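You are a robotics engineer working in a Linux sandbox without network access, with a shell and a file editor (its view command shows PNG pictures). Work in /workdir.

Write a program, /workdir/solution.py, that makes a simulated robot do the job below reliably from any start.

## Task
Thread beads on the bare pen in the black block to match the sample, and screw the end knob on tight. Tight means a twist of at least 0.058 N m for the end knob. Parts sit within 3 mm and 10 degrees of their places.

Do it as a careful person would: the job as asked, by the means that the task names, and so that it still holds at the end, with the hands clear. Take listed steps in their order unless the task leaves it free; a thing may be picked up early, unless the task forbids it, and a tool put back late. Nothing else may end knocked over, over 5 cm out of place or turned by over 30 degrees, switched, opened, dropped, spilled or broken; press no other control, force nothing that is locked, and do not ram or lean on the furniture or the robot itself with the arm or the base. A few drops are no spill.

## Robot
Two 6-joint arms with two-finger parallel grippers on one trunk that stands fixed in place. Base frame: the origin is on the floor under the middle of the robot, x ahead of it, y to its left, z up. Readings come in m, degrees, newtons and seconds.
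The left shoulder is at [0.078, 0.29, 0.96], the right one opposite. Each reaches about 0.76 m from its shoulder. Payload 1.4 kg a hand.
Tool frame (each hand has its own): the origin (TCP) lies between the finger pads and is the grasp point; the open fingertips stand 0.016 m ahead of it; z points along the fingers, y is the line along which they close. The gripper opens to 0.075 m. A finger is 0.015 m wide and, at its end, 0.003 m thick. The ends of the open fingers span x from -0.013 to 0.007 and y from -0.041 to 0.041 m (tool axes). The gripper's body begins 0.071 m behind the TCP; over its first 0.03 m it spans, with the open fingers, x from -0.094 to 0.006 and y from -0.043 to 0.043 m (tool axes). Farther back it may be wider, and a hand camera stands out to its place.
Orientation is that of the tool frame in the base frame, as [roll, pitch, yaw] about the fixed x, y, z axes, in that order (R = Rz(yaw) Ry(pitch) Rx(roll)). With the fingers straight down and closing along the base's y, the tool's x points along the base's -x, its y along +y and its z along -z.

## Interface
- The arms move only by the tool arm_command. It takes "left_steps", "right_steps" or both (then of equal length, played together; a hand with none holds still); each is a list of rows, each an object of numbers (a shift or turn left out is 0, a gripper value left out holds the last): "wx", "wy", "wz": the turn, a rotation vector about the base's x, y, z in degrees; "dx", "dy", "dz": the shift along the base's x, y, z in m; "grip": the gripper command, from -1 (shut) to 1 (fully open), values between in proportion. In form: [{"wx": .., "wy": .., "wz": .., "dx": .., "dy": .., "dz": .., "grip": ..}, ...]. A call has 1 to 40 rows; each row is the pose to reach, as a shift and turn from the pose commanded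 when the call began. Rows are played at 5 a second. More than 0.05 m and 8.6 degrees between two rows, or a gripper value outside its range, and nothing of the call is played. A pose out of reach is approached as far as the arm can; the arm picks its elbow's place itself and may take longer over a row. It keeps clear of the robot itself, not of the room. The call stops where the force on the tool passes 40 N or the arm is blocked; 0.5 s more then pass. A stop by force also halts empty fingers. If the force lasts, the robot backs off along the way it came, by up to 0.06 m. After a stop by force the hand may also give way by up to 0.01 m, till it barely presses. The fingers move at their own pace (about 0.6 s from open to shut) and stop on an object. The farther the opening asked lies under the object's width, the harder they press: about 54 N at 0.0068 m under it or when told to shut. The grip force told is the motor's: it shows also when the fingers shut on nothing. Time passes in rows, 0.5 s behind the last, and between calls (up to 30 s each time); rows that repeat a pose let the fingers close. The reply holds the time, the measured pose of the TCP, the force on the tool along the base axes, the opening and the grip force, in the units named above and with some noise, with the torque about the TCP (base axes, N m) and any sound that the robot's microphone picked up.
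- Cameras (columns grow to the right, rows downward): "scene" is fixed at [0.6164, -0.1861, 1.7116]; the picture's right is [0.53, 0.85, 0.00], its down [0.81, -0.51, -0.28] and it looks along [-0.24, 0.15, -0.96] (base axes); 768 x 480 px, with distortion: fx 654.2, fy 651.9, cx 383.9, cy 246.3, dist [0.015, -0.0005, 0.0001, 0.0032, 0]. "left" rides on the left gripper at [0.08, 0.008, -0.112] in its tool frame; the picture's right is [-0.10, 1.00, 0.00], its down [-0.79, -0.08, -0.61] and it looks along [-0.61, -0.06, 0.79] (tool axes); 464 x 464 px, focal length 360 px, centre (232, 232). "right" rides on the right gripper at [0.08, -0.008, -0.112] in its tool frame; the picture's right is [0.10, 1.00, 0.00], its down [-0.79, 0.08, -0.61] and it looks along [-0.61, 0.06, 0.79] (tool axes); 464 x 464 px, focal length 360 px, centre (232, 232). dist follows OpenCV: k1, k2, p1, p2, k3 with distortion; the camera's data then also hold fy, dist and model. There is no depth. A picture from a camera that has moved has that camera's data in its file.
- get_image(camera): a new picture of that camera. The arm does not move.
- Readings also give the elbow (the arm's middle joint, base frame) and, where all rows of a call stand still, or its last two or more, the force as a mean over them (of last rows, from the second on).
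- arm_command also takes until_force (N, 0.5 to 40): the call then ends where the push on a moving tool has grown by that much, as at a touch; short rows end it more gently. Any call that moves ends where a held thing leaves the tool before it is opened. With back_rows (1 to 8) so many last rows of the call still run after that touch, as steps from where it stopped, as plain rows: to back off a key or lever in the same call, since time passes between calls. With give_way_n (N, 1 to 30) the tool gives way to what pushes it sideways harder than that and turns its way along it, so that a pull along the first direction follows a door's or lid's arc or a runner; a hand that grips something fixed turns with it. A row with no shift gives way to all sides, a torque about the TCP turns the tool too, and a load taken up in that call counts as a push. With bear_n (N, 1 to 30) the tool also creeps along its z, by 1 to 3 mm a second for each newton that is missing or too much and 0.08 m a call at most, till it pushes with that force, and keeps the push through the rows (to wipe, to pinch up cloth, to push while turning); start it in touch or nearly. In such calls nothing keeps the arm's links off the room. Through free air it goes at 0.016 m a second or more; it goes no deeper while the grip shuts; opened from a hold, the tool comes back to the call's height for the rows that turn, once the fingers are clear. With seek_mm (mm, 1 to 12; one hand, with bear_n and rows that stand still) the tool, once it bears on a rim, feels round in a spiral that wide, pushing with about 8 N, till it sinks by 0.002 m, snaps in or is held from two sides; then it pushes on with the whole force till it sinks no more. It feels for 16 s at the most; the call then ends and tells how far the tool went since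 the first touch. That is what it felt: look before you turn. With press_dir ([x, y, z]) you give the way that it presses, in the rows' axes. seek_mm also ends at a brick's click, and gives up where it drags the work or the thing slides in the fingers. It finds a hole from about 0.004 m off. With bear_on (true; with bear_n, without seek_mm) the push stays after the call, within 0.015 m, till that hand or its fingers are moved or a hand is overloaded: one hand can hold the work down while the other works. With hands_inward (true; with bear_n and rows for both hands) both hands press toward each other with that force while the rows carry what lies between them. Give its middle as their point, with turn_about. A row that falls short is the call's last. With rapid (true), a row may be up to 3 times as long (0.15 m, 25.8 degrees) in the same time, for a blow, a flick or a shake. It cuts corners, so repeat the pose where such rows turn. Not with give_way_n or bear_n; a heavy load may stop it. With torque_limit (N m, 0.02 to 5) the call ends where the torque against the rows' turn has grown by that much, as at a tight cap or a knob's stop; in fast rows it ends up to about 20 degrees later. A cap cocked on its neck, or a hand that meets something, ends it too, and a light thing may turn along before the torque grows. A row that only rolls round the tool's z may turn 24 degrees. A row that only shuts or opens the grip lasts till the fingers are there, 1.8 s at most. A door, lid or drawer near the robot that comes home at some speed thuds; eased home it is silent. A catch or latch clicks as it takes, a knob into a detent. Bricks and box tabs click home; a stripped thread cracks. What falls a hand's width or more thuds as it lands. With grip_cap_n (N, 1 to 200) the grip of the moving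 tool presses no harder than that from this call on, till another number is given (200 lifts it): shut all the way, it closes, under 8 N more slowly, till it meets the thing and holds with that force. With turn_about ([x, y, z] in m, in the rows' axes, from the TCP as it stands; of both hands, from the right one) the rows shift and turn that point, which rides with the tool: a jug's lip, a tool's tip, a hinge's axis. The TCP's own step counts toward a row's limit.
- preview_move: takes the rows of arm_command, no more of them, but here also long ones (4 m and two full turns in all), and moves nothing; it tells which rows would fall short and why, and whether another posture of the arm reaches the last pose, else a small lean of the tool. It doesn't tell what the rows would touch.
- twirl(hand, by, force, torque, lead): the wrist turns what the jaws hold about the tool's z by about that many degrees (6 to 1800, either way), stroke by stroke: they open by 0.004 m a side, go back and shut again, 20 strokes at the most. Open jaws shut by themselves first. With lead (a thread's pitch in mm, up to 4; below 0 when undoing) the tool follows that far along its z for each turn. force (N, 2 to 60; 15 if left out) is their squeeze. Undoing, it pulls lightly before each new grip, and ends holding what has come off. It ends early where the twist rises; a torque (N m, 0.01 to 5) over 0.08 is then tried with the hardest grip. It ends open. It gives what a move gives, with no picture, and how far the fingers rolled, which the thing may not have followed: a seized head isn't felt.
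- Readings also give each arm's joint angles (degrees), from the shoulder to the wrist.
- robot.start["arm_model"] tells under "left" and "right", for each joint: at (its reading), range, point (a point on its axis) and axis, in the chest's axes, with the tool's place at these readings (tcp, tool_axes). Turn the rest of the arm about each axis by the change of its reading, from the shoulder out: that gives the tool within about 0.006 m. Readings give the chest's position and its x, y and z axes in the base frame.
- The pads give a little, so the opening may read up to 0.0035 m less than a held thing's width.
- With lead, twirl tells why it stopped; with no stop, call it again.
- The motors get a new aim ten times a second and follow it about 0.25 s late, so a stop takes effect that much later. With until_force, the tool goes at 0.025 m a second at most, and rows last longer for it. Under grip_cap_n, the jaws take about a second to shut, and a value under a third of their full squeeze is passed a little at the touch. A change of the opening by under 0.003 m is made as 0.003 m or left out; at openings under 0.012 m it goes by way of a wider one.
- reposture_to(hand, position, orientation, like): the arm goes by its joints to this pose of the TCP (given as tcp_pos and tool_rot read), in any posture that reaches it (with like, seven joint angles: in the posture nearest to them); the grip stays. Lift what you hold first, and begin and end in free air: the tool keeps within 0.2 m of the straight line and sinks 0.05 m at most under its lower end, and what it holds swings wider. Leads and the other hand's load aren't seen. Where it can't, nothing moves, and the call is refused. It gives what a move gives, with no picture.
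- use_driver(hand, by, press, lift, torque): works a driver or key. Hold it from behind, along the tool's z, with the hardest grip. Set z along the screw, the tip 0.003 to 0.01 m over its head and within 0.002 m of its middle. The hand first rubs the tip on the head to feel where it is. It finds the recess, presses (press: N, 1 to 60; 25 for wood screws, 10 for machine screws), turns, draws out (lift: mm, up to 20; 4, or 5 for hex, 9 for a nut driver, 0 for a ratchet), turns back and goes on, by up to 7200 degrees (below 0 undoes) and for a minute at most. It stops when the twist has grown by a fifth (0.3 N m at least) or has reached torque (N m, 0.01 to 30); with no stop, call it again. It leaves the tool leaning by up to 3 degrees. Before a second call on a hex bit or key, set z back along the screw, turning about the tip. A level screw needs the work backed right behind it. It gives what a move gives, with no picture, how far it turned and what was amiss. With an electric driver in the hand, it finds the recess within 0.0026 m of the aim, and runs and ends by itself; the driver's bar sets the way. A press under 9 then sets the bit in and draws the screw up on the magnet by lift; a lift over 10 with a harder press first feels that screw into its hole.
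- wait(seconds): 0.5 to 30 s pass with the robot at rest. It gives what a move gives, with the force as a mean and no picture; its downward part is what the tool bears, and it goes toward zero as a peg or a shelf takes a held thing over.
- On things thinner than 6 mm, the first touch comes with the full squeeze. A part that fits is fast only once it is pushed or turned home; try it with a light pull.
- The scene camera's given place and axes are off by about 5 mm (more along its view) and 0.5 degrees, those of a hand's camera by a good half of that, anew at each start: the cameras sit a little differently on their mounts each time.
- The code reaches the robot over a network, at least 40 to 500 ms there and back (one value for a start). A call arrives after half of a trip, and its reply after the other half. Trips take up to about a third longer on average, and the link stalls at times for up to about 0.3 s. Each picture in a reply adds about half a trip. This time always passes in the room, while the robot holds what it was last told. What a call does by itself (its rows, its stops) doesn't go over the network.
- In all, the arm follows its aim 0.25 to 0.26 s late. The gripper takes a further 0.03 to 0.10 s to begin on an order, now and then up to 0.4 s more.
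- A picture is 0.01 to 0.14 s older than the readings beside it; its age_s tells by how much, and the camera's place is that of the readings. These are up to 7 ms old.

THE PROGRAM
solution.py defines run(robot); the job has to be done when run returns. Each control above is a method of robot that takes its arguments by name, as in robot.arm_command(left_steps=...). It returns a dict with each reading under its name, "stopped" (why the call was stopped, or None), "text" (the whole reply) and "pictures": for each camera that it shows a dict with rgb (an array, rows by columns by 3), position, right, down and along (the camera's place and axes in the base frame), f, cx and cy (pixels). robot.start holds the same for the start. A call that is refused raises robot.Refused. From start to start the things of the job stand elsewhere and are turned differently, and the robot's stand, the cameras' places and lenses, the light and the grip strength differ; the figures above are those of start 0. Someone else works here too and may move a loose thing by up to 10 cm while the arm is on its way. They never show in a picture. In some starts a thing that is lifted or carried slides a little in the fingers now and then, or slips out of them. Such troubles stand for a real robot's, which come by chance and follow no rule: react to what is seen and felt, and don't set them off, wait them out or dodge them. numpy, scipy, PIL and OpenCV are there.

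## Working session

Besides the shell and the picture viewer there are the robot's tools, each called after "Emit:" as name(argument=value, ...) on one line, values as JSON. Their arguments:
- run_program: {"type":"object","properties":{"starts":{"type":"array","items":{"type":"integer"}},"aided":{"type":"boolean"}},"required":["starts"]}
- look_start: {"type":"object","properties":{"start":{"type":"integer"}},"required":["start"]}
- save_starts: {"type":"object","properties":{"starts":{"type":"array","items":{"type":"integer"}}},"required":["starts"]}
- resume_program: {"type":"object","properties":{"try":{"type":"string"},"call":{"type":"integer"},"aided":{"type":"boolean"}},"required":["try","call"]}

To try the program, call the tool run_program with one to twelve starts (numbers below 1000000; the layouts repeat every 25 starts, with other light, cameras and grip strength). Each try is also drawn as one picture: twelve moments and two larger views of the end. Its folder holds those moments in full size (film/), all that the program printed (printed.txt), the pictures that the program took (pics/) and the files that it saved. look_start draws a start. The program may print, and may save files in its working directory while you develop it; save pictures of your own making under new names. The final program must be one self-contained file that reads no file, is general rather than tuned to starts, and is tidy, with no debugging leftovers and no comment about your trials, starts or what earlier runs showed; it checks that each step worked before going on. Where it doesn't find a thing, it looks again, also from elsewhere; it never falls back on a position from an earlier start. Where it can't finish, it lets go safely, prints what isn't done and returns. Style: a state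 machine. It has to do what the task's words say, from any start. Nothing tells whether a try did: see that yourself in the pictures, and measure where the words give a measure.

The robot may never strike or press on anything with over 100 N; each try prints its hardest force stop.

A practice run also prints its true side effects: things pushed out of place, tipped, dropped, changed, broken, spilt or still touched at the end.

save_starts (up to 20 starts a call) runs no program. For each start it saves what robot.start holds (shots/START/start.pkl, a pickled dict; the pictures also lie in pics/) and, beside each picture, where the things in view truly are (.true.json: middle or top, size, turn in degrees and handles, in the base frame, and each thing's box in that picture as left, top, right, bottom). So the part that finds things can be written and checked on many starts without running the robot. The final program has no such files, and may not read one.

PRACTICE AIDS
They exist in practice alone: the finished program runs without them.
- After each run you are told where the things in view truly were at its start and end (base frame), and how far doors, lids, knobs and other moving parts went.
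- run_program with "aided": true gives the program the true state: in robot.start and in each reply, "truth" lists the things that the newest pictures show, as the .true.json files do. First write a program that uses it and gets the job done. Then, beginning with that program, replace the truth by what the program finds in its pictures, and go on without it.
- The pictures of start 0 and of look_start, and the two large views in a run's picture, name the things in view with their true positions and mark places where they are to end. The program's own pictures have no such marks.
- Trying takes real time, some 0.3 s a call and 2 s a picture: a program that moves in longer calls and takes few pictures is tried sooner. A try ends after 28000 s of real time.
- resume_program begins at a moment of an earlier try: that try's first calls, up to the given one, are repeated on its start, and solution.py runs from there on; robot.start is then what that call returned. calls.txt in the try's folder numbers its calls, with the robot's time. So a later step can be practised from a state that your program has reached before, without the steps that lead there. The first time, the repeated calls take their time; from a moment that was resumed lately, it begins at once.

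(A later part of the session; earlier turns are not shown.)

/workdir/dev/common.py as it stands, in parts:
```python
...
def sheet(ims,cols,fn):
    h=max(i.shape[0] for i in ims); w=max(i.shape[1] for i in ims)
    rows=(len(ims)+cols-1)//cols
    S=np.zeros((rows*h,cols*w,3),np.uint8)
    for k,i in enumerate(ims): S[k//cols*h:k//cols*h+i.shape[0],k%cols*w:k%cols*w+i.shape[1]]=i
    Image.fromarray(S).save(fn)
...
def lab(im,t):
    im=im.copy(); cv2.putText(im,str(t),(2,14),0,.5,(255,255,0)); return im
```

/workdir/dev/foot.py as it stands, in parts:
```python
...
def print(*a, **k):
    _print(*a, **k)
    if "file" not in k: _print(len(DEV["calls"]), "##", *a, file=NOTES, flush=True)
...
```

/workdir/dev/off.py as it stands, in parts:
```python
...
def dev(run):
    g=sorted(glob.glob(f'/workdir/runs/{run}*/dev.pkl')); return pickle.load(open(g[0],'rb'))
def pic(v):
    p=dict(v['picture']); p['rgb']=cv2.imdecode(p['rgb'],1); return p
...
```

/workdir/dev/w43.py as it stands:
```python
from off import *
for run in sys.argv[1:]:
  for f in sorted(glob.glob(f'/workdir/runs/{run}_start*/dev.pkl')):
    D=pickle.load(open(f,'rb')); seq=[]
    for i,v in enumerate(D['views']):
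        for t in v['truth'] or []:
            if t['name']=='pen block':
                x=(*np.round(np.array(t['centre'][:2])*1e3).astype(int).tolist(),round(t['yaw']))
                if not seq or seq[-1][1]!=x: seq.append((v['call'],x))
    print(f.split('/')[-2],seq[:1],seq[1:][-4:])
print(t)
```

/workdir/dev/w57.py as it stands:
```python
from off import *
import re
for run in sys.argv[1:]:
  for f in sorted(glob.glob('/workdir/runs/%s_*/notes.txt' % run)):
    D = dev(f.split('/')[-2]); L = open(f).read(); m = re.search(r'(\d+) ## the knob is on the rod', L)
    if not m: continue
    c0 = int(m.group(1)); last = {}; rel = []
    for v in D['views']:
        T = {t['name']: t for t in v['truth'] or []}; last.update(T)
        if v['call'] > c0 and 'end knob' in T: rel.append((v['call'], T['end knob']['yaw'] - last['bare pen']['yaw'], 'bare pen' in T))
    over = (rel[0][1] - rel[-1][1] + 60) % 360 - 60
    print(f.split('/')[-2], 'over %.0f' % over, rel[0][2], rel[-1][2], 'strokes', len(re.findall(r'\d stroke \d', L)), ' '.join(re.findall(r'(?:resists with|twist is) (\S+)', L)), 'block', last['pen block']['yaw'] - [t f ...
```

```bash
cd /workdir && sed -n 350,680p src/g_job.py
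```

```text
        for tilt, swing, side in product(np.radians(range(40, 61, 2)), np.radians(range(-30, 31, 5)), (1, -1)):
            offset = NAIL * [1, -side, 1]
            pose = hand_pose(edge, bearing + swing, tilt, offset, side * 90 * DEG)
            ends = [arm.solve(pose.moved(-way * heading(bearing)), 8 * DEG) for way in (0, DRAW)]
            if all(q is not None for q in ends):
                room = min(self.ground.room(arm.balls(q, 0), others) for q in ends)
                if room > 0:
                    plans.append((strain(ends[0]) + 0.5 * max(0, 12 - room / MM), pose, offset))
        for _, pose, offset in sorted(plans, key=lambda plan: plan[0]):
            if not thing.raised and self.rig.can_descend(arm, pose, 0):
                note("  rake", arm.name, _, arm.solve(pose) / DEG)
                return arm, pose, offset
        raise Trouble(f"the {self.kind.name} is out of reach")

    def rake(self):
        """Draw a part that no grasp reaches toward the robot, under the side of the shut fingers."""
        arm, pose, offset = self.rake_plan()
        above = self.close_in(arm, pose, 0)
        place = above.view.at_height(above.pixel, self.thing.place[2])
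        edge = pose.at(offset) + place - self.thing.place
        self.rig.land(arm, offset, edge + 22 * MM * UP, 3 * MM, 3 * MM)
        self.rig.hover(arm, offset, edge, 6 * MM, 2 * MM)
        self.rig.touch_down(arm)
        start, pressed = arm.pose, arm.pose.moved(-10 * MM * UP)
        way = -(DRAW + 10 * MM) * heading(arm.bearing(place))       # the pressing hand trails by the excess
        self.rig.follow(arm, self.rig.line(arm, pressed, pressed.moved(way)))
        self.things.insert(0, Thing(self.kind, place + flat(arm.pose.at(offset) - start.at(offset))))
        note("  raked", (arm.pose.at(offset) - start.at(offset)) * 1e3)
        self.rig.rise(arm)
        return self.choose

    def sight(self, arm, place, reach):
        """A hand's sighting of the next part within reach of a place."""
        view, kind = self.rig.look(arm), self.kind
        mask = np.maximum(view.standing(), np.maximum(view.mask(kind), 0.4 * (kind is KNOB)))
        seen = examine(view, kind, place, view.pixels(reach, place), mask)
        if reach > 5 * MM:
            seen = examine(view, kind, view.at_height(seen.pixel, place[2]), 3, mask)
        note("  sight", view.id, kind.name, view.at_height(seen.pixel, place[2]) * 1e3, "%.2f %.2f" % (seen.share, kind.oddness(seen.colour)), seen.pixel - view.project(place))
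        return seen

    def holding(self):
        return -1 * MM < 2 * self.kind.radius - self.grasp.arm.width < 4 * MM

    def check_hold(self):
        if not self.holding():
            raise Trouble(f"the fingers do not hold the {self.kind.name}")

    # ------------------------------------------------------------ threading

    def over_pen(self, arm, azimuth, tilt, height, offset):
        """The joints that hold a part on the pen's axis at a height, if there is room for the arm."""
        q = arm.solve(hand_pose(flat(self.pen) + height * UP, azimuth, tilt, offset))
        if q is None or self.ground.room(arm.balls(q, AJAR), tower(self.sample)) < 12 * MM:
            return None
        return q

    def threading(self, arm, tilt):
        """The hand's azimuth over the pen and a pose from which the other hand can watch."""
        key = arm, tilt, self.done, self.failures["align", self.done]
        if key not in self.ways:
            self.ways[key] = self.plan_threading(arm, tilt) if tilt > 19 * DEG else None
        return self.ways[key]

    def plan_threading(self, arm, tilt):
        offset, ways = grip_point(self.kind, tilt), []
        wanted = (135 + 5 * (self.failures["align", self.done] % 3)) * DEG
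        for swing in range(-30, 71, 10):
            azimuth = arm.bearing(self.pen) + swing * DEG * arm.inward
            path = [self.over_pen(arm, azimuth, tilt, height, offset) for height in (TIP + 0.04, TIP + 0.01, self.seat)]
            if all(q is not None for q in path):
                busy = np.vstack([arm.balls(q, AJAR) for q in path])
                for post in self.posts[self.rig.other(arm)]:
                    error = abs(abs(wrap(azimuth - post.azimuth)) - wanted)
                    if error < 18 * DEG:
                        cost = abs(swing - 22) / 40 + strain(path[1]) + post.cost + (error / (9 * DEG)) ** 2
                        ways.append((cost, azimuth, post, busy))
        for cost, azimuth, post, busy in sorted(ways, key=lambda way: way[0]):
            if gap_between(post.balls, busy) > 0.03:
                return Threading(cost, azimuth, post.pose)
        return None

    def rod_offset(self, views):
        """How far across some like views the rod's tip lies from the pen's axis, and how much higher.

        The top bead narrows the search, since edges behind the rod can look like it.
        """
        side = views[0].across(self.tip)
        bead = self.seated(views[0], self.done - 1) if self.done else None
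        if bead is None and self.kind is KNOB:
            raise Trouble("the top bead is not in its place")
        guess, reach = (np.zeros(3), 9 * MM) if bead is None else (bead, 1.2 * MM + 0.03 * (TIP - self.seat))
        offset, clear = find_rod(views, self.foot, self.tip + flat(guess), self.seat + 2 * MM, reach)
        note("  ", views[-1].id, "rod %.1f %.3f" % ((guess @ side + offset) * 1e3, clear))
        if clear > 0.01:
            return guess + offset * side
        if bead is None:
            raise Trouble(f"the {views[0].arm.name} camera does not show the rod")
        return guess

    def measure(self, plate):
        """Where the held part has to go to sit on the rod's tip, as both cameras see it.

        The plate is the watching camera's picture from before the part came down.
        """
        arm, kind = self.grasp.arm, self.kind
        own, watch = self.rig.look(arm), self.rig.look(plate.arm)
        DEV.setdefault("fits", []).append(dict(view=watch.id, own=own.id, plate=plate.id, part=arm.pose.at(self.held), kind=kind.name, tip=self.tip, seat=self.seat, done=self.done))
        shift, rod = find_held(watch, plate, arm, kind, arm.pose.at(self.held)), self.rod_offset([plate, watch])
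        sides = np.array([own.across(self.tip), plate.across(self.tip)])
        offsets = np.sum(sides * [self.rod_offset([own]), rod - shift], axis=1)
        level = np.r_[np.linalg.solve(sides[:, :2], offsets), 0]
        height = plate.on_plane(plate.project(self.tip + rod - shift), self.tip + level)[2] if rod[2] else TIP
        return flat(self.tip) + level + (height + kind.half) * UP

    def align(self):
        """Carry the part over the rod and line it up with the tip."""
        arm, tilt = self.grasp.arm, self.grasp.tilt
        way, watcher = self.threading(arm, tilt), self.rig.other(arm)
        if way is None:
            raise Trouble("there is no room over the pen")
        note("  thread", (way.azimuth - arm.bearing(self.pen)) / DEG, wrap(way.azimuth - azimuth_of(way.watch.R[:, 2])) / DEG, way.cost, norm(way.watch.times(watcher.mount()).p - self.tip))
        self.rig.park(watcher)
        self.rig.travel(arm, hand_pose(self.tip + 40 * MM * UP, way.azimuth, tilt, self.held))
        self.rig.travel(watcher, way.watch, OPEN)
        plate, trial = self.rig.look(watcher), TRIALS[self.failures["align", self.done]] * heading(way.azimuth)
        target, targets = self.tip + self.kind.half * UP, []
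        for tolerance in [3 * MM] + [0.4 * MM] * 6:
            self.check_hold()
            self.rig.hover(arm, self.held, target, 11 * MM if self.kind is KNOB else 7 * MM, tolerance)
            targets.append(self.measure(plate) + trial)
            target = np.median(targets[-3:], axis=0)
            miss = target - arm.crossing(self.held, target[2])
            note("  miss %.2f" % (norm(miss) * 1e3), (targets[-1] - self.tip) * 1e3)
            if norm(miss) < 0.5 * MM and norm(flat(targets[-1] - target)) < 1 * MM:
                self.set_on_rod(target[2])
                return self.lower
        raise Trouble("the part does not line up with the rod")

    def set_on_rod(self, height):
        """Sink the part past the height at which the rod's tip would stop it."""
        arm, knob = self.grasp.arm, self.kind is KNOB
        self.in_doubt = True
        self.rig.sink(arm, self.held, height - (7 * MM if knob else 12 * MM))
        note("  sunk", (arm.pose.at(self.held) - flat(self.tip) - height * UP) * 1e3)
        if not (self.knob_caught(height) if knob else arm.pose.at(self.held)[2] < height - 5 * MM):
            self.in_doubt = False
            raise Trouble(f"the {self.kind.name} did not go onto the rod")

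    def knob_caught(self, height):
        """Try the knob with a pull to over the height at which it meets the tip: the pen has to follow."""
        arm = self.grasp.arm
        pull = max(0, height + 8 * MM - arm.pose.at(self.held)[2])
        self.rig.follow(arm, self.rig.line(arm, arm.pose, arm.pose.moved(pull * UP)))
        lift = arm.pose.at(self.held)[2] - height + 4 * MM
        note("  deep %.1f" % (lift * 1e3))
        if self.seated(self.rig.look(arm), self.done - 1, lift) is None:
            return False
        self.rig.sink(arm, self.held, height - 7 * MM)
        return True

    def lower(self):
        """Take the part down the rod, which stands the pen upright, and let go."""
        arm = self.grasp.arm
        start, place = arm.pose, arm.pose.at(self.held)
        height = min(place[2], self.rest(self.done)[2] + 3 * MM)
        end = flat(place + (self.foot - place) * (place[2] - height) / (place[2] - self.foot[2])) + height * UP
        if self.kind is KNOB:
            end = flat(self.pen) + (place[2] - 2 * MM) * UP
        self.held = None
        self.rig.follow(arm, self.rig.line(arm, start, start.moved(end - place)))
        self.let_go(arm)
        return self.confirm

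    def let_go(self, arm):
        self.rig.grip(arm, min(arm.width + 12 * MM, OPEN))
        if self.grasp and arm is self.grasp.arm:
            self.held = None
        self.rig.rise(arm)

    def confirm(self):
        if self.kind is not KNOB and self.seated(self.rig.look(self.rig.other(self.grasp.arm)), self.done) is None:
            raise Trouble(f"the {self.kind.name} bead is not on the pen")
        return self.advance

    def advance(self):
        print(f"the {self.kind.name} is on the rod")
        self.done, self.tried, self.in_doubt = self.done + 1, [], False
        return self.pending

    # ------------------------------------------------------------ screwing

    def stroke_plan(self):
        """The arm, tilt and azimuths of the widest clockwise stroke round the pen."""
        plans = []
        for arm, tilt in product(self.arms, np.radians([40, 35, 45, 30, 50])):
            azimuths = arm.bearing(self.pen) - np.radians(np.arange(-60, 61, 5))
            free = [all(self.over_pen(arm, azimuth, tilt, height, grip_point(KNOB, tilt)) is not None
                        for height in (TIP, TIP + 10 * MM)) for azimuth in azimuths]
            for first, count in product(range(len(azimuths)), (15, 13, 11, 9, 7)):
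                if sum(free[first:first + count]) == count:
                    cost = -count + abs(first + count // 2 - 12) / 3 + abs(tilt / DEG - 40) / 5 + 5 * arm.distance(self.pen)
                    plans.append((cost, arm, tilt, azimuths[first:first + count]))
        if not plans:
            raise Trouble("there is no room to turn the knob")
        return min(plans, key=lambda plan: plan[0])[1:]

    def screw(self):
        """Turn the knob stroke by stroke until the wrist has clearly felt the twist asked for.

        A stroke begins with a light grip that slips on the seated knob. Only its last degrees are
        made with the full grip, pressing down so that the loose block stays put. The strokes are
        short once the knob resists, and the fingers reach lower if they have slid off its dome.
        """
        for each in self.arms:
            self.rig.park(each)
        arm, tilt, azimuths = self.stroke_plan()
        note("  stroke", arm.name, tilt / DEG, (azimuths[[0, -1]] - arm.bearing(self.pen)) / DEG)
        offset = grip_point(KNOB, tilt)
        knob = self.rest(-1) - 0.5 * MM * self.failures["screw", self.done] * UP
        self.rig.travel(arm, hand_pose(knob + 20 * MM * UP, azimuths[0], tilt, offset), AJAR)
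        if self.seated(self.rig.look(arm), len(self.order) - 2) is None:
            raise Trouble("the pen is not where it was")

        def swing(angles, lift, lead=0):
            poses = [hand_pose(knob + lift * UP, angle, tilt, offset) for angle in angles]
            self.rig.follow(arm, [self.rig.joints(arm, pose) + lead for pose in poses])

        stroke, sag = azimuths, 0.0     # the hand sags while the fingers shut
        while self.turned < self.TURNS * 2 * np.pi and not self.tight:
            self.rig.land(arm, offset, knob + sag * UP, 2 * MM, 1.2 * MM)
            self.rig.grip(arm, 0, 14)
            note("  grip", (arm.pose.at(offset) - knob) * 1e3, arm.width * 1e3, DEV['calls'][-1][2][arm.name + '_grasp_force'])
            if not 11 * MM < arm.width < 16 * MM:
                self.done -= arm.width < 8 * MM
                raise Trouble("the fingers do not hold the knob")
            sag += 0.3 * (knob - arm.pose.at(offset))[2]
            swing(stroke[1:-3], -3 * MM)
            self.rig.grip(arm, 0)
            press = arm.push(-3 * UP)
            swing(stroke[-3:], -2 * MM, press)
            self.turned += np.ptp(stroke)
            stroke = azimuths[-5:] if self.resists(arm) else azimuths
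            note("stroke", len(self.twists), "twist %.3f" % (self.twists[-1] - np.median(self.twists)), (arm.pose.at(offset) - knob) * 1e3, arm.width * 1e3)
            self.rig.move(arm, [arm.aim - press])
            self.rig.grip(arm, AJAR)
            swing(stroke[::-1], 6 * MM)
        self.rig.rise(arm)
        return self.verify if self.tight else self.finish

    def resists(self, arm):
        """Whether the twist stands out from the wrist's friction in the other strokes; if so, measure it well."""
        self.twists.append(self.rig.mean_twist(arm, 3))
        friction = np.median(self.twists)
        if len(self.twists) < 6 or self.twists[-1] - friction < TIGHT / 2:
            return False
        twist = self.rig.mean_twist(arm, 16) - friction
        self.surplus += max(0, twist - TIGHT)
        print(f"the knob's twist is {twist:.3f} N m")
        return twist > TIGHT / 2

    # ------------------------------------------------------------ troubles and the end

    def free_spots(self):
        """Places on the bare table, those within the easiest reach of both arms first."""
        places = [flat(self.pen) + TABLE * UP - distance * heading(azimuth_of(self.pen) + swing)
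                  for distance, swing in product(np.arange(0.11, 0.3, 0.03), np.radians(range(-90, 91, 15)))]
        for place in sorted(places, key=lambda each: max(abs(arm.distance(each) - 0.4) for arm in self.arms)):
            if all(norm(place - thing.place) > 0.05 for thing in self.things) and self.ground.bare(place, 0.025):
                yield place

    def set_down(self):
        """Stand the held part on a free spot."""
        arm, tilt, others = self.grasp.arm, self.grasp.tilt, self.obstacles()
        for place, swing in product(self.free_spots(), np.radians([0, 25, -25])):
            place = place + self.kind.half * UP
            pose = hand_pose(place, arm.bearing(place) + swing, tilt, self.held)
            q = arm.solve(pose)
            if (q is not None and self.ground.room(arm.balls(q, AJAR) + [0, 0, 0.01, 0.01], others) > -1 * MM
                    and self.rig.can_descend(arm, pose, AJAR)):
                self.rig.park(self.rig.other(arm))
                self.rig.travel(arm, pose.moved(8 * MM * UP))
                self.rig.sink(arm, self.held, place[2] - 2 * MM)
                self.things.insert(0, Thing(self.kind, flat(arm.pose.at(self.held)) + place[2] * UP))
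                self.let_go(arm)
                return self.search if self.failures["align", self.done] else self.choose
        raise Trouble("there is no free spot on the table")

    def holder(self):
        """The arm that carries a part, if one does."""
        return self.grasp.arm if self.held is not None and self.holding() else None

    def recover(self):
        """Get the hands clear, then try again or look at how things stand."""
        holder = self.holder()
        if holder and self.kind is KNOB and norm(holder.pose.at(self.held) - self.tip) < 0.03:
            self.rig.anchor(holder)
            if self.knob_caught(TIP + KNOB.half):
                return self.lower
        for arm in self.arms:
            self.rig.anchor(arm)
            if arm is not holder:
                self.rig.grip(arm, max(AJAR, arm.width))
            self.rig.rise(arm)
        if holder:
            return self.set_down if self.failures["align", self.done] % 3 == 0 else self.align
        self.held = None
        return self.search if self.posts else self.survey

    def finish(self):
        """Put down what is still held, clear the hands and tell how far the job got."""
        for arm in self.arms:
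            try:
                self.rig.anchor(arm)
                if arm is self.holder():
                    self.rig.rise(arm)
                    self.set_down()
                self.let_go(arm)
                self.rig.park(arm)
            except (Trouble, self.rig.robot.Refused) as trouble:
                print(f"finish: {trouble}")
        left = [f"threading the {kind.name}" for kind in self.order[self.done:]] if self.order else ["threading"]
        left += ["tightening the knob"] * (not self.tight) + ["the check against the sample"] * (not self.verified)
        print("not done: " + ", ".join(left) if left else "done: the beads match the sample and the knob is tight")


def run(robot):
    Job(robot).run()
```

```bash
cd /workdir && ls runs | tail -15 && cat runs/048_start317/notes.txt | grep -v '^    ' | head -120
```

```text
045_start260
046_start202
047_start202
048_start310
048_start312
048_start315
048_start316
048_start317
048_start318
048_start319
048_start322
048_start323
048_start324
048_start327
048_start335
63   stack [('gold', np.float64(0.8)), ('purple', np.float64(0.95)), ('white', np.float64(0.91)), ('pink', np.float64(0.99)), ('teal', np.float64(0.97)), ('gold', np.float64(0.78))]
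63 ## sample: gold, purple, white, pink, teal, gold, knob
63   chose [492.3 128.5 744. ] left 10.0 45.0 34.800000000000004
66   sight 28 gold [493.3 128.3 744. ] 1.00 0.21 [0.2 1.4]
67     land [ 0.5  3.1 -0.6] [0.8 3.  0. ]
68     land [-0.1 -0.5  0.1] [-0.1 -0.5  0. ]
69     land [-0.3 -0.  -0.2] [-0.2 -0.1  0. ]
70     touch 0.62 739.6 [-1.6, -0.1, 5.8]
71     touch 0.01 739.1 [-3.1, 0.1, 5.6]
72   sight 29 gold [491.3 129.  743.1] 0.98 0.95 [ 0.2 -2.2]
73     land [-0.5  1.  -1. ] [-0.1  0.8  0. ]
74     land [ 0.6 -0.   0.4] [0.5 0.  0. ]
76   thread -39.99999999999999 -131.54889732306017 0.7002776511556374 0.2374710913374089
80     land [ 0.2 -0.8 -0.8] [ 0.3 -0.8  0. ]
82    32 part [-0.2  0.1  1.7] [-0.1  0.   0.4] 0.91 0.95
82    32 rod -0.1 0.108
82    31 rod -0.7 0.097
82   miss 2.50 [-0.2 -1.5  4. ]
83     land [-0.4 -0.4  0.8] [-0.5 -0.4  0. ]
84     land [-0.2  0.8  0. ] [-0.2  0.8  0. ]
85     land [-0.6 -0.1 -0.1] [-0.6 -0.1  0. ]
86     land [ 0.2 -0.1 -0.1] [ 0.3 -0.1  0. ]
88    34 part [-0.  0.  1.] [-0.3  0.1  0.5] 0.87 0.89
88    34 rod -0.1 0.109
88    33 rod -0.5 0.096
88   miss 0.33 [-0.  -1.3  4. ]
89   sunk [ -2.   -0.8 -15.1]
93   seated 35 gold [-0.9  0.4  0.3] 0.88
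93 ## the gold is on the rod
93   chose [617.6 130.7 747. ] left 0.0 40.0 37.8
96   sight 36 purple [618.7 130.6 747. ] 1.00 0.26 [0.5 1.7]
97     land [-0.9  0.7 -1.2] [-0.5  0.6  0. ]
98     land [-0.2 -0.8 -0.3] [-0.1 -0.9  0. ]
99     touch 0.55 740.1 [-3.6, 1.5, 3.6]
100     touch 0.02 739.2 [-3.5, 1.4, 5.7]
101   sight 37 purple [615.6 131.9 746.2] 1.00 0.02 [ 0.2 -3.5]
102     land [-2.   0.6 -3.8] [-0.7  0.2  0. ]
103     land [0.6 0.2 0.7] [0.3 0.3 0. ]
105   thread -29.999999999999996 -126.54889732306019 1.7190711493213144 0.2772473957611596
109     land [ 1.3  2.3 -0.3] [1.3 2.3 0. ]
111    40 part [-1.1  0.4  0.5] [-0.3  0.1  0.4] 0.92 0.89
111   seated 38 gold [-1.4  0.5 -1.2] 0.54
111    40 rod 3.0 0.111
111   seated 39 gold [-1.3 -0.8 -0.4] 0.04
111    39 rod -2.9 0.092
111   miss 0.70 [-2.3 -1.9  5.9]
112     land [-0.3  0.1 -0. ] [-0.3  0.   0. ]
114    42 part [-0.9  0.3  0.3] [-0.1  0.   0.7] 0.90 0.86
114   seated 38 gold [-1.4  0.5 -1.2] 0.54
114    42 rod 2.9 0.111
114   seated 41 gold [-1.3 -0.8 -0.4] 0.23
114    41 rod -2.8 0.093
114   miss 0.47 [-2.4 -1.4  5.7]
115   sunk [ -2.8  -1.5 -11.3]
119   seated 43 purple [-1.6  0.6 -1.1] 0.82
119 ## the purple is on the rod
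119   chose [445.6  75.2 745. ] left 0.0 45.0 38.00000000000001
123   sight 44 white [446.3  74.6 745. ] 1.00 0.25 [-0.2  1.5]
124     land [ 1.   1.7 -0.6] [1.2 1.5 0. ]
125     land [-0.3  0.3  0.5] [-0.5  0.4  0. ]
126     touch 0.49 740.0 [-3.0, 1.7, 5.1]
127     touch 0.03 739.4 [-4.8, 2.6, 7.1]
128   sight 45 white [444.3  75.8 744.4] 1.00 0.13 [-0.5 -2. ]
129     land [ 0.4 -0.1 -0. ] [ 0.4 -0.1  0. ]
131   thread -39.99999999999999 -131.54889732306017 0.7002776511556374 0.2374710913374089
135     land [ 1.4 -0.7  0.2] [ 1.4 -0.7  0. ]
137    48 part [-0.3  0.1  0.9] [ 0.1 -0.1  0.7] 0.89 0.62
137   seated 46 purple [-1.7  0.8 -0.2] 0.87
137    48 rod 2.4 0.112
137   seated 47 purple [-2.5 -1.   0.3] 0.93
137    47 rod -3.2 0.099
137   miss 2.31 [-2.9 -1.2  4.2]
138     land [-2.4  1.5 -1.7] [-2.3  1.4  0. ]
139     land [-0.8 -1.6  1. ] [-0.9 -1.6  0. ]
140     land [ 0.7 -0.2  0.4] [ 0.7 -0.2  0. ]
141     land [-0.4 -1.  -0.9] [-0.4 -1.1  0. ]
142     land [-0.2 -0.6  0.9] [-0.3 -0.6  0. ]
143     land [0.5 0.5 0. ] [0.5 0.5 0. ]
144     land [0.7 0.3 0. ] [0.7 0.3 0. ]
146    50 part [-0.4  0.2  0.2] [-0.1  0.   1.1] 0.94 0.52
146   seated 46 purple [-1.7  0.8 -0.2] 0.87
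146    50 rod 2.4 0.110
146   seated 49 purple [-2.4 -1.   0.2] 0.83
146    49 rod -3.1 0.107
146   miss 0.85 [-2.7 -1.5  4.5]
147     land [0.3 0.  0.1] [0.3 0.  0. ]
149    52 part [-0.1  0.  -0.1] [-0.   0.   1.1] 0.90 0.60
149   seated 46 purple [-1.7  0.8 -0.2] 0.87
149    52 rod 2.4 0.108
149   seated 51 purple [-2.5 -1.   0.3] 0.89
149    51 rod -3.3 0.103
149   miss 0.15 [-3.  -1.3  4.7]
150   sunk [ -3.9  -1.  -11.6]
154   seated 53 white [-1.4  0.6 -0.2] 0.87
154 ## the white is on the rod
154   chose [467.3 271.  748.5] left 0.0 45.0 42.6
158   sight 54 pink [467.3 271.  748.5] 1.00 0.18 [-0.   0.2]
159     land [-0.3 -0.6  0. ] [-0.4 -0.6  0. ]
160     land [ 0.2 -0.8 -0.2] [ 0.3 -0.8  0. ]
161     touch 0.80 739.8 [-0.5, -0.3, 2.8]
162     touch 0.05 739.3 [-1.6, -1.0, 5.5]
163   sight 55 pink [464.2 271.3 747.8] 0.97 0.26 [-0.2 -2.4]
164     land [-0.1 -0.9 -0.4] [ 0.1 -0.9  0. ]
166   thread -39.99999999999999 -131.54889732306017 0.7002776511556374 0.2374710913374089
170     land [ 0.7  1.8 -0.8] [0.8 1.8 0. ]
172    58 part [-0.4  0.2  1. ] [ 0.8 -0.3 -0.3] 0.77 0.80
172   seated 56 white [-1.4  0.6  1. ] 0.81
172    58 rod 2.8 0.116
172   seated 57 white [-1.3 -0.5  0.2] 0.91
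172    57 rod -3.0 0.101
172   miss 2.99 [-3.3  0.2  9.3]
173     land [1.1 0.8 0.1] [1.1 0.8 0. ]
174     land [-0.6 -0.3 -0.7] [-0.6 -0.3  0. ]
175     land [-0.1  0.1  1.5] [-0.3  0.2  0. ]
177    60 part [-0.3  0.1  1.2] [ 0.8 -0.4 -0.6] 0.85 0.90
177   seated 56 white [-1.4  0.6  1. ] 0.81
177    60 rod 2.6 0.116
177   seated 59 white [-1.4 -0.6  0.3] 0.89
177    59 rod -2.8 0.107
177   miss 0.28 [-3.2  0.3  9.3]
```

```bash
cd /workdir && cat runs/048_start323/notes.txt | head -220
```

```text
63   stack [('gold', np.float64(0.66)), ('purple', np.float64(0.97)), ('white', np.float64(0.87)), ('pink', np.float64(0.99)), ('teal', np.float64(0.98)), ('gold', np.float64(0.84))]
63 ## sample: gold, purple, white, pink, teal, gold, knob
63   chose [464.6 161.6 744. ] left 0.0 40.0 34.800000000000004
66   sight 28 gold [465.6 160.8 744. ] 1.00 0.17 [-0.6  1.9]
67     land [ 0.1  0.7 -0.7] [0.4 0.6 0. ]
68     land [-0.4  0.2 -0.1] [-0.4  0.1  0. ]
69     touch 0.62 739.8 [-2.7, -0.4, 3.6]
70     touch 0.00 739.3 [-2.4, 0.8, 7.1]
71   sight 29 gold [463.3 162.2 743.3] 1.00 0.72 [ 0.7 -2.9]
72     land [-0.4  0.2 -0.8] [-0.1  0.1  0. ]
74   thread -49.99999999999999 -130.26051282048715 1.6369086933581254 0.2762374505435618
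78     land [-0.5 -1.5 -0.4] [-0.5 -1.5  0. ]
80    32 part [-1.2  0.7  0.3] [ 0.  -0.  -0.4] 0.98 0.91
80    32 rod 1.2 0.051
80    31 rod 0.2 0.093
80   miss 1.63 [ 0.2 -0.   4. ]
81     land [ 0.  -0.6 -0.2] [ 0.1 -0.6  0. ]
82     land [-0.9  0.5 -0.3] [-0.9  0.5  0. ]
83     land [ 0.2  0.  -1.1] [0.3 0.  0. ]
85    34 part [-1.4  0.8  0.5] [ 0.  -0.  -0.4] 0.98 0.91
85    34 rod 1.6 0.050
85    33 rod 0.2 0.093
85   miss 0.25 [0.1 0.2 4. ]
86   sunk [ -1.8   0.7 -13.8]
90   seated 35 gold [-2.2  1.3  0.1] 0.78
90 ## the gold is on the rod
90   chose [545.3 212.  747. ] left -70.0 40.0 37.8
93   sight 36 purple [546.2 212.1 747. ] 0.69 0.21 [ 1.8 -0. ]
94     land [-1.5 -1.5 -1.7] [-0.9 -1.5  0. ]
95     land [ 0.2  0.8 -1. ] [0.6 0.8 0. ]
96     touch 0.13 744.3 [-2.2, -0.2, 3.4]
97   sight 37 purple [545.2 228.9 751.3] 0.44 2.15 [  2.1 -10.3]
98     land [-0.9 -0.7 -3.4] [ 0.6 -0.7  0. ]
99     land [-1.2  0.  -3.2] [0.1 0.  0. ]
100     land [-1.1  0.7 -2.8] [0.1 0.7 0. ]
101     land [-0.6  0.  -2.9] [0.7 0.  0. ]
102     land [-0.6 -0.1 -2.6] [ 0.5 -0.1  0. ]
103     land [-1.6  0.1 -2.4] [-0.5  0.1  0. ]
104     land [-0.  -0.4 -1.9] [ 0.8 -0.4  0. ]
105 ## pick: the fingers do not hold the purple
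131   chose [549.8 206.9 747. ] left 70.0 40.0 37.8
135   sight 48 purple [550.6 207.1 747. ] 1.00 0.02 [-1.3  1. ]
136     land [-0.5  1.1 -2.2] [0.3 0.8 0. ]
137     land [-1.7  1.  -0.7] [-1.4  0.9  0. ]
138     touch 0.14 743.9 [-2.5, 1.2, 1.9]
139   sight 49 purple [542.4 195.9 750.9] 0.89 0.44 [ 1.8 -7.3]
140     land [-0.8 -1.1 -2.4] [ 0.2 -1.5  0. ]
141     land [-0.4  0.1 -0.6] [-0.1 -0.   0. ]
143   thread -49.99999999999999 -130.26051282048715 1.5876529409935887 0.2762374505435618
147     land [-0.8 -1.1 -2.5] [-0.6 -1.1  0. ]
149    52 part [-1.   0.6  0.5] [-0.1  0.1 -0.7] 1.00 0.30
149   seated 50 gold [-2.   1.2 -0.5] 0.65
149    52 rod 3.9 0.054
149   seated 51 gold [-1.  -0.3 -1.2] 0.10
149    51 rod -2.5 0.103
149   miss 3.12 [-2.7  0.4  7. ]
150     land [ 0.3 -0.7  1. ] [ 0.2 -0.6  0. ]
151     land [ 0.1 -0.2  1. ] [ 0.  -0.2  0. ]
153    54 part [-1.2  0.7  0.7] [-0.1  0.1 -0. ] 0.94 0.32
153   seated 50 gold [-2.   1.2 -0.5] 0.65
153    54 rod 3.7 0.060
153   seated 53 gold [-1.1 -0.4 -0.7] 0.56
153    53 rod -2.2 0.100
153   miss 0.43 [-2.3  0.1  6.2]
154   sunk [ -2.8  -1.3 -10.3]
158   seated 55 purple [ 8.9 -5.3 -9.5] 0.00
158 ## confirm: the purple bead is not on the pen
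184 ## rake: the purple is out of reach
210 ## rake: the purple is out of reach
236 ## rake: the purple is out of reach
262 ## rake: the purple is out of reach
288 ## rake: the purple is out of reach
315 ## rake: the purple is out of reach
343 ## rake: the purple is out of reach
348 ## not done: threading the purple, threading the white, threading the pink, threading the teal, threading the gold, threading the knob, tightening the knob, the check against the sample
348 ## calls 348 views 126 real 392 cpu 42 rss 285 (-1, -1) (-1, -1)
```

```bash
cd /workdir/dev && python3 w57.py 048; python3 w43.py 048; cat off.py; cat w21.py; cat foot.py
```

```text
048_start310 over 117 True True strokes 39 0.018 0.029 0.029 0.048 0.063 0.067 0.075 0.065 block -2.0
048_start312 over 112 True True strokes 37 0.030 0.030 0.041 0.067 0.088 block -2.0
048_start315 over 114 True True strokes 37 0.030 0.051 0.060 0.060 0.069 0.087 block -5.0
048_start316 over 115 True True strokes 37 0.014 0.036 0.040 0.066 0.068 0.063 0.094 block -5.0
048_start318 over 108 True True strokes 40 0.019 -0.001 0.019 0.039 0.052 0.056 0.055 0.062 0.074 0.069 0.069 block -4.0
048_start319 over 130 True True strokes 37 0.013 0.109 block -1.0
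048_start322 over 109 True True strokes 39 0.035 0.029 0.052 0.052 0.043 0.076 0.085 block -1.0
048_start324 over 103 True True strokes 37 0.029 0.047 0.059 0.072 0.089 block -2.0
048_start327 over 126 True True strokes 37 0.014 0.024 0.022 0.062 0.052 0.065 0.077 0.092 block -2.0
048_start335 over 115 True True strokes 43 0.017 0.040 0.024 0.038 0.052 0.030 0.059 0.060 0.055 0.068 0.073 0.070 block -7.0
048_start310 [(3, (561, 10, -90))] [(813, (562, 10, -91)), (1025, (563, 9, -92))]
048_start312 [(3, (439, -284, -135))] [(170, (440, -283, -135)), (898, (442, -283, -137))]
048_start315 [(3, (439, -284, -135))] [(850, (441, -281, -140))]
048_start316 [(3, (439, -284, -135))] [(812, (442, -281, -140))]
048_start317 [(3, (561, 60, -90))] [(339, (560, 61, -90))]
048_start318 [(3, (461, 10, -90))] [(994, (464, 9, -94))]
048_start319 [(3, (411, 60, -90))] [(813, (412, 59, -91))]
048_start322 [(3, (461, 10, -90))] [(917, (462, 9, -91))]
048_start323 [(3, (561, 110, -90))] []
048_start324 [(3, (439, -284, -135))] [(317, (439, -283, -135)), (845, (441, -283, -137))]
048_start327 [(3, (461, -40, -90))] [(862, (463, -39, -92))]
048_start335 [(3, (561, 10, -90))] [(1038, (562, 10, -91)), (1323, (566, 11, -97))]
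{'name': 'sliding lid', 'centre': [0.516, 0.412, 0.749], 'size': [0.188, 0.126, 0.019], 'yaw': 0.0, 'tilt': 0, 'foot_top_z': [0.74, 0.759]}
import sys,glob,pickle,time; sys.path.insert(0,'/workdir/dev')
from prog import *
import prog
from common import sheet,crop,lab
np.set_printoptions(precision=2,suppress=True,linewidth=220)
def dev(run):
    g=sorted(glob.glob(f'/workdir/runs/{run}*/dev.pkl')); return pickle.load(open(g[0],'rb'))
def pic(v):
    p=dict(v['picture']); p['rgb']=cv2.imdecode(p['rgb'],1); return p
def arms_of(D): return {n:Arm(n,D['start']) for n in('left','right')}
def view_of(D,i,arms,cal=True):
    v=D['views'][i]; a=arms[v['arm']]; a.q=v['q']; a.sense=v['sense']; a.width=v['width']
    r=[c for c in D['calls'][:v['call']] if c[0]!='get_image'][-1][2]; a.read=Pose(np.array(r[a.name+'_tcp_pos']),a.read.R)
    if cal: a.errors=v['errors'].copy(); a.tips=v['tips'].copy(); a.table_colour=v['table']
    V=View(a,pic(v)); V.id=i; V.truth=v['truth']; V.tag=v['tag']; return V
def things(D,n=None):
    T={}
    for t in [D['start'].get('truth',[])]+[v['truth'] or [] for v in D['views'][:n]]:
        for x in t: T[x['name'],tuple(x['centre'])]=x
    return list(T.values())
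def half(im): return cv2.resize(im,None,fx=.5,fy=.5,interpolation=cv2.INTER_AREA)
STARTS=(100,101,103,108,110,112,117,119,120)
def calibrated(s):
    C=pickle.load(open('/workdir/dev/cal21.pkl','rb'))[s]; D=dev('021_start%d'%s); A=arms_of(D)
    for n,a in A.items(): a.errors,a.tips=C[n]
    return D,A,[view_of(D,i,A,0) for i in range(len(D['views']))]
from off import *
from w20 import survey_views
import sys
class R: Refused=Exception
def job(run):
    D=dev(run); A=arms_of(D); V=survey_views(D,A); R.start=D['start']; j=Job(R); j.rig.arms[:]=[A['left'],A['right']]
    for a in j.arms: find_fingertips(a,[v for v in V if v.arm is a])
    for v in V: v.place()
    calibrate(j.arms,V); j.update_things(V); j.order=[BEADS[i] for i in (0,1,2,3,4,0)]+[KNOB]
    return D,j
def ground(j,S=2):
    g=j.ground; im=np.zeros((*g.SIZE,3),np.uint8); im[g.room_mask>0]=(40,40,60); im[g.top>0]=(60,110,60)
    for l,c in zip(g.solid,[(200,170,100),(230,120,0),(255,0,0),(255,0,255),(120,0,255),(0,200,255),(255,255,255)]): im[l]=c
    im=cv2.resize(im,None,fx=S,fy=S,interpolation=0)
    for t in j.things: cv2.circle(im,tuple(np.int32((t.place[:2]-g.ORIGIN)/g.CELL*S+S/2)[::-1]),4,(255,255,0),1)
    return im[40*S:270*S,75*S:375*S][::-1,::-1].copy()
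if __name__=='__main__':
    ims=[]
    for run in sys.argv[1:]:
        D,j=job(run); ims.append(lab(ground(j),run))
        print(run,'spots',len(list(j.free_spots())),' '.join('%s(%.0f,%.0f)%s:%d'%(t.kind.name,*t.place[:2]*1e3,'*'*int(t.raised),len(list(j.grasps(t)))) for t in j.things))
    sheet(ims,3,'a.png')


# ---- dev only
import pickle, sys, traceback, time, resource
np.set_printoptions(precision=1, suppress=True, linewidth=200)
DEV = dict(calls=[], views=[], notes=[])
class Logged:
    def __init__(s, r): s._r = r; s.start = r.start; s.Refused = r.Refused; DEV['start'] = r.start; DEV['truth'] = r.start.get('truth')
    def __getattr__(s, fn):
        def call(**k):
            r = getattr(s._r, fn)(**k)
            DEV['calls'].append((fn, k, {a: b for a, b in r.items() if a != 'pictures'}))
            if 'truth' in r: DEV['truth'] = r['truth']
            ex = [l for l in r['text'].split('\n') if l and not l.startswith(('left_', 'right_', 'chest', 'clock', 'taken', 'head pan', 'stops so far', 'left joints allow', 'right joints allow'))]
            if ex or r.get('stopped'): print('  !!', len(DEV['calls']), r.get('stopped'), str(ex)[:200])
            return r
        return call
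NOTES = open("notes.txt", "w")
def note(*a): print(len(DEV["calls"]), *a, file=NOTES, flush=True)
_print = print
def print(*a, **k):
    _print(*a, **k)
    if "file" not in k: _print(len(DEV["calls"]), "##", *a, file=NOTES, flush=True)
_vi = View.__init__
def _view(s, arm, picture):
    _vi(s, arm, picture); s.id = len(DEV['views'])
    p = dict(picture); p['rgb'] = cv2.imencode('.png', p['rgb'])[1]
    DEV['views'].append(dict(arm=arm.name, q=arm.q, sense=arm.sense, width=arm.width, picture=p, truth=DEV['truth'], call=len(DEV['calls']),
        tag=[f.name for f in traceback.extract_stack()[-6:-2]], errors=arm.errors.copy(), tips=arm.tips.copy(), table=arm.table_colour))
_run = run
def run(robot):
    View.__init__ = _view; t = time.time(); c = time.process_time()
    try: _run(Logged(robot))
    except Exception: traceback.print_exc(file=sys.stdout)
    finally:
        print('calls', len(DEV['calls']), 'views', len(DEV['views']), 'real %.0f cpu %.0f rss %d' % (time.time() - t, time.process_time() - c, resource.getrusage(0).ru_maxrss / 1024), resource.getrlimit(resource.RLIMIT_AS), resource.getrlimit(resource.RLIMIT_CPU))
        pickle.dump(DEV, open('dev.pkl', 'wb'))
```

```bash
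cd /workdir/dev && cat > w61.py <<'E'
from off import *
run=sys.argv[1]; ids=[int(x) for x in sys.argv[2:]]
D=dev(run); ims=[]
for i in ids:
    v=D['views'][i]; ims.append(lab(cv2.cvtColor(pic(v)['rgb'],cv2.COLOR_BGR2RGB)[...,::-1].copy(),'%d %s c%d'%(i,v['arm'],v['call'])))
sheet(ims,4,'a.png')
seen=set()
for v in [dict(truth=D['start']['truth'],call=0)]+D['views']:
    for t in v['truth'] or []:
        k=(t['name'],tuple(t['centre']),t.get('tilt'))
        if k not in seen: seen.add(k); print(v['call'],t['name'],np.array(t['centre'])*1e3,t.get('tilt'),t.get('yaw'))
E
cat common.py | head -40; python3 w61.py 048_start323 36 37 48 49 51 52 54 55
```

```text
import json,pickle,numpy as np,cv2
from PIL import Image
def load(s): return pickle.load(open(f'/workdir/shots/{s}/start.pkl','rb'))
def truth(s,c): return json.load(open(f'/workdir/shots/{s}/pics/000_{c}.true.json'))['things']
def alltruth(s):
    t={}
    for c in ['scene','left','right']:
        for th in truth(s,c): t[(th['name'],tuple(th['centre']))]=th
    return list(t.values())
def proj(p,X):
    X=np.atleast_2d(X)-p['position']
    x=X@p['right']/(X@p['along']); y=X@p['down']/(X@p['along'])
    if 'dist' in p:
        k1,k2,p1,p2,k3=p['dist']; r2=x*x+y*y; g=1+k1*r2+k2*r2**2+k3*r2**3
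        x,y=x*g+2*p1*x*y+p2*(r2+2*x*x), y*g+p1*(r2+2*y*y)+2*p2*x*y
    return np.c_[p['f']*x+p['cx'],p.get('fy',p['f'])*y+p['cy']]
def sheet(ims,cols,fn):
    h=max(i.shape[0] for i in ims); w=max(i.shape[1] for i in ims)
    rows=(len(ims)+cols-1)//cols
    S=np.zeros((rows*h,cols*w,3),np.uint8)
    for k,i in enumerate(ims): S[k//cols*h:k//cols*h+i.shape[0],k%cols*w:k%cols*w+i.shape[1]]=i
    Image.fromarray(S).save(fn)
def crop(im,u,v,r,z):
    M=np.array([[z,0,z*(r-u)],[0,z,z*(r-v)]],float)
    return cv2.warpAffine(im,M,(int(2*r*z),int(2*r*z)),flags=cv2.INTER_CUBIC)
def log(run):
    import glob
    return pickle.load(open(glob.glob(f'/workdir/runs/{run}*/log.pkl')[0],'rb'))
def pics(L,cam=None):
    return [(i,c,p) for i,e in enumerate(L) if i>0 for c,p in e[3].get('pictures',{}).items() if cam is None or c in cam]
def lab(im,t):
    im=im.copy(); cv2.putText(im,str(t),(2,14),0,.5,(255,255,0)); return im
0 gold spacer bead [467. 161. 744.] 0 156.0
0 purple round bead [548. 211. 747.] 0 56.0
0 white faceted bead [431. -87. 745.] 0 -147.0
0 pink melon bead [428. 121. 748.] 0 150.0
0 teal round bead [500. 353. 747.] 0 84.0
0 gold spacer bead [586.  43. 744.] 0 -161.0
0 end knob [705. -36. 748.] 0 -112.0
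0 pin board [529. 240. 747.] 0 -90.0
0 bare pen [561. 110. 822.] 0 -90.0
0 pin board [529. -20. 747.] 0 -90.0
0 pen block [561. 110. 764.] 0 -90.0
0 blue faceted bead [555. -20. 755.] 0 -90.0
0 yellow round bead [607. 240. 757.] 0 -90.0
0 sliding lid [516. 512. 749.] 0 0.0
19 sample stand [706. 274. 823.] 0 -88.0
62 wooden bead case [576. 730. 761.] 0 -90.0
77 gold spacer bead [558. 112. 931.] 1 104.0
79 gold spacer bead [561. 112. 909.] 1 104.0
84 gold spacer bead [561. 110. 910.] 1 104.0
90 gold spacer bead [560. 111. 824.] 2 103.0
90 bare pen [560. 111. 822.] 2 -90.0
112 purple round bead [552. 206. 747.] 0 61.0
112 pin board [529. 243. 747.] 0 -90.0
112 yellow round bead [606. 244. 757.] 0 -90.0
139 gold spacer bead [560. 111. 824.] 1 103.0
139 bare pen [560. 111. 822.] 1 -90.0
146 purple round bead [560. 106. 928.] 9 -71.0
146 bare pen [560. 110. 822.] 1 -90.0
146 pin board [528. 243. 747.] 0 -90.0
148 purple round bead [564. 106. 911.] 10 -71.0
152 purple round bead [560. 106. 908.] 9 -71.0
158 purple round bead [757.  37. 747.] 180 -150.0
158 gold spacer bead [585.  43. 744.] 0 -161.0
```

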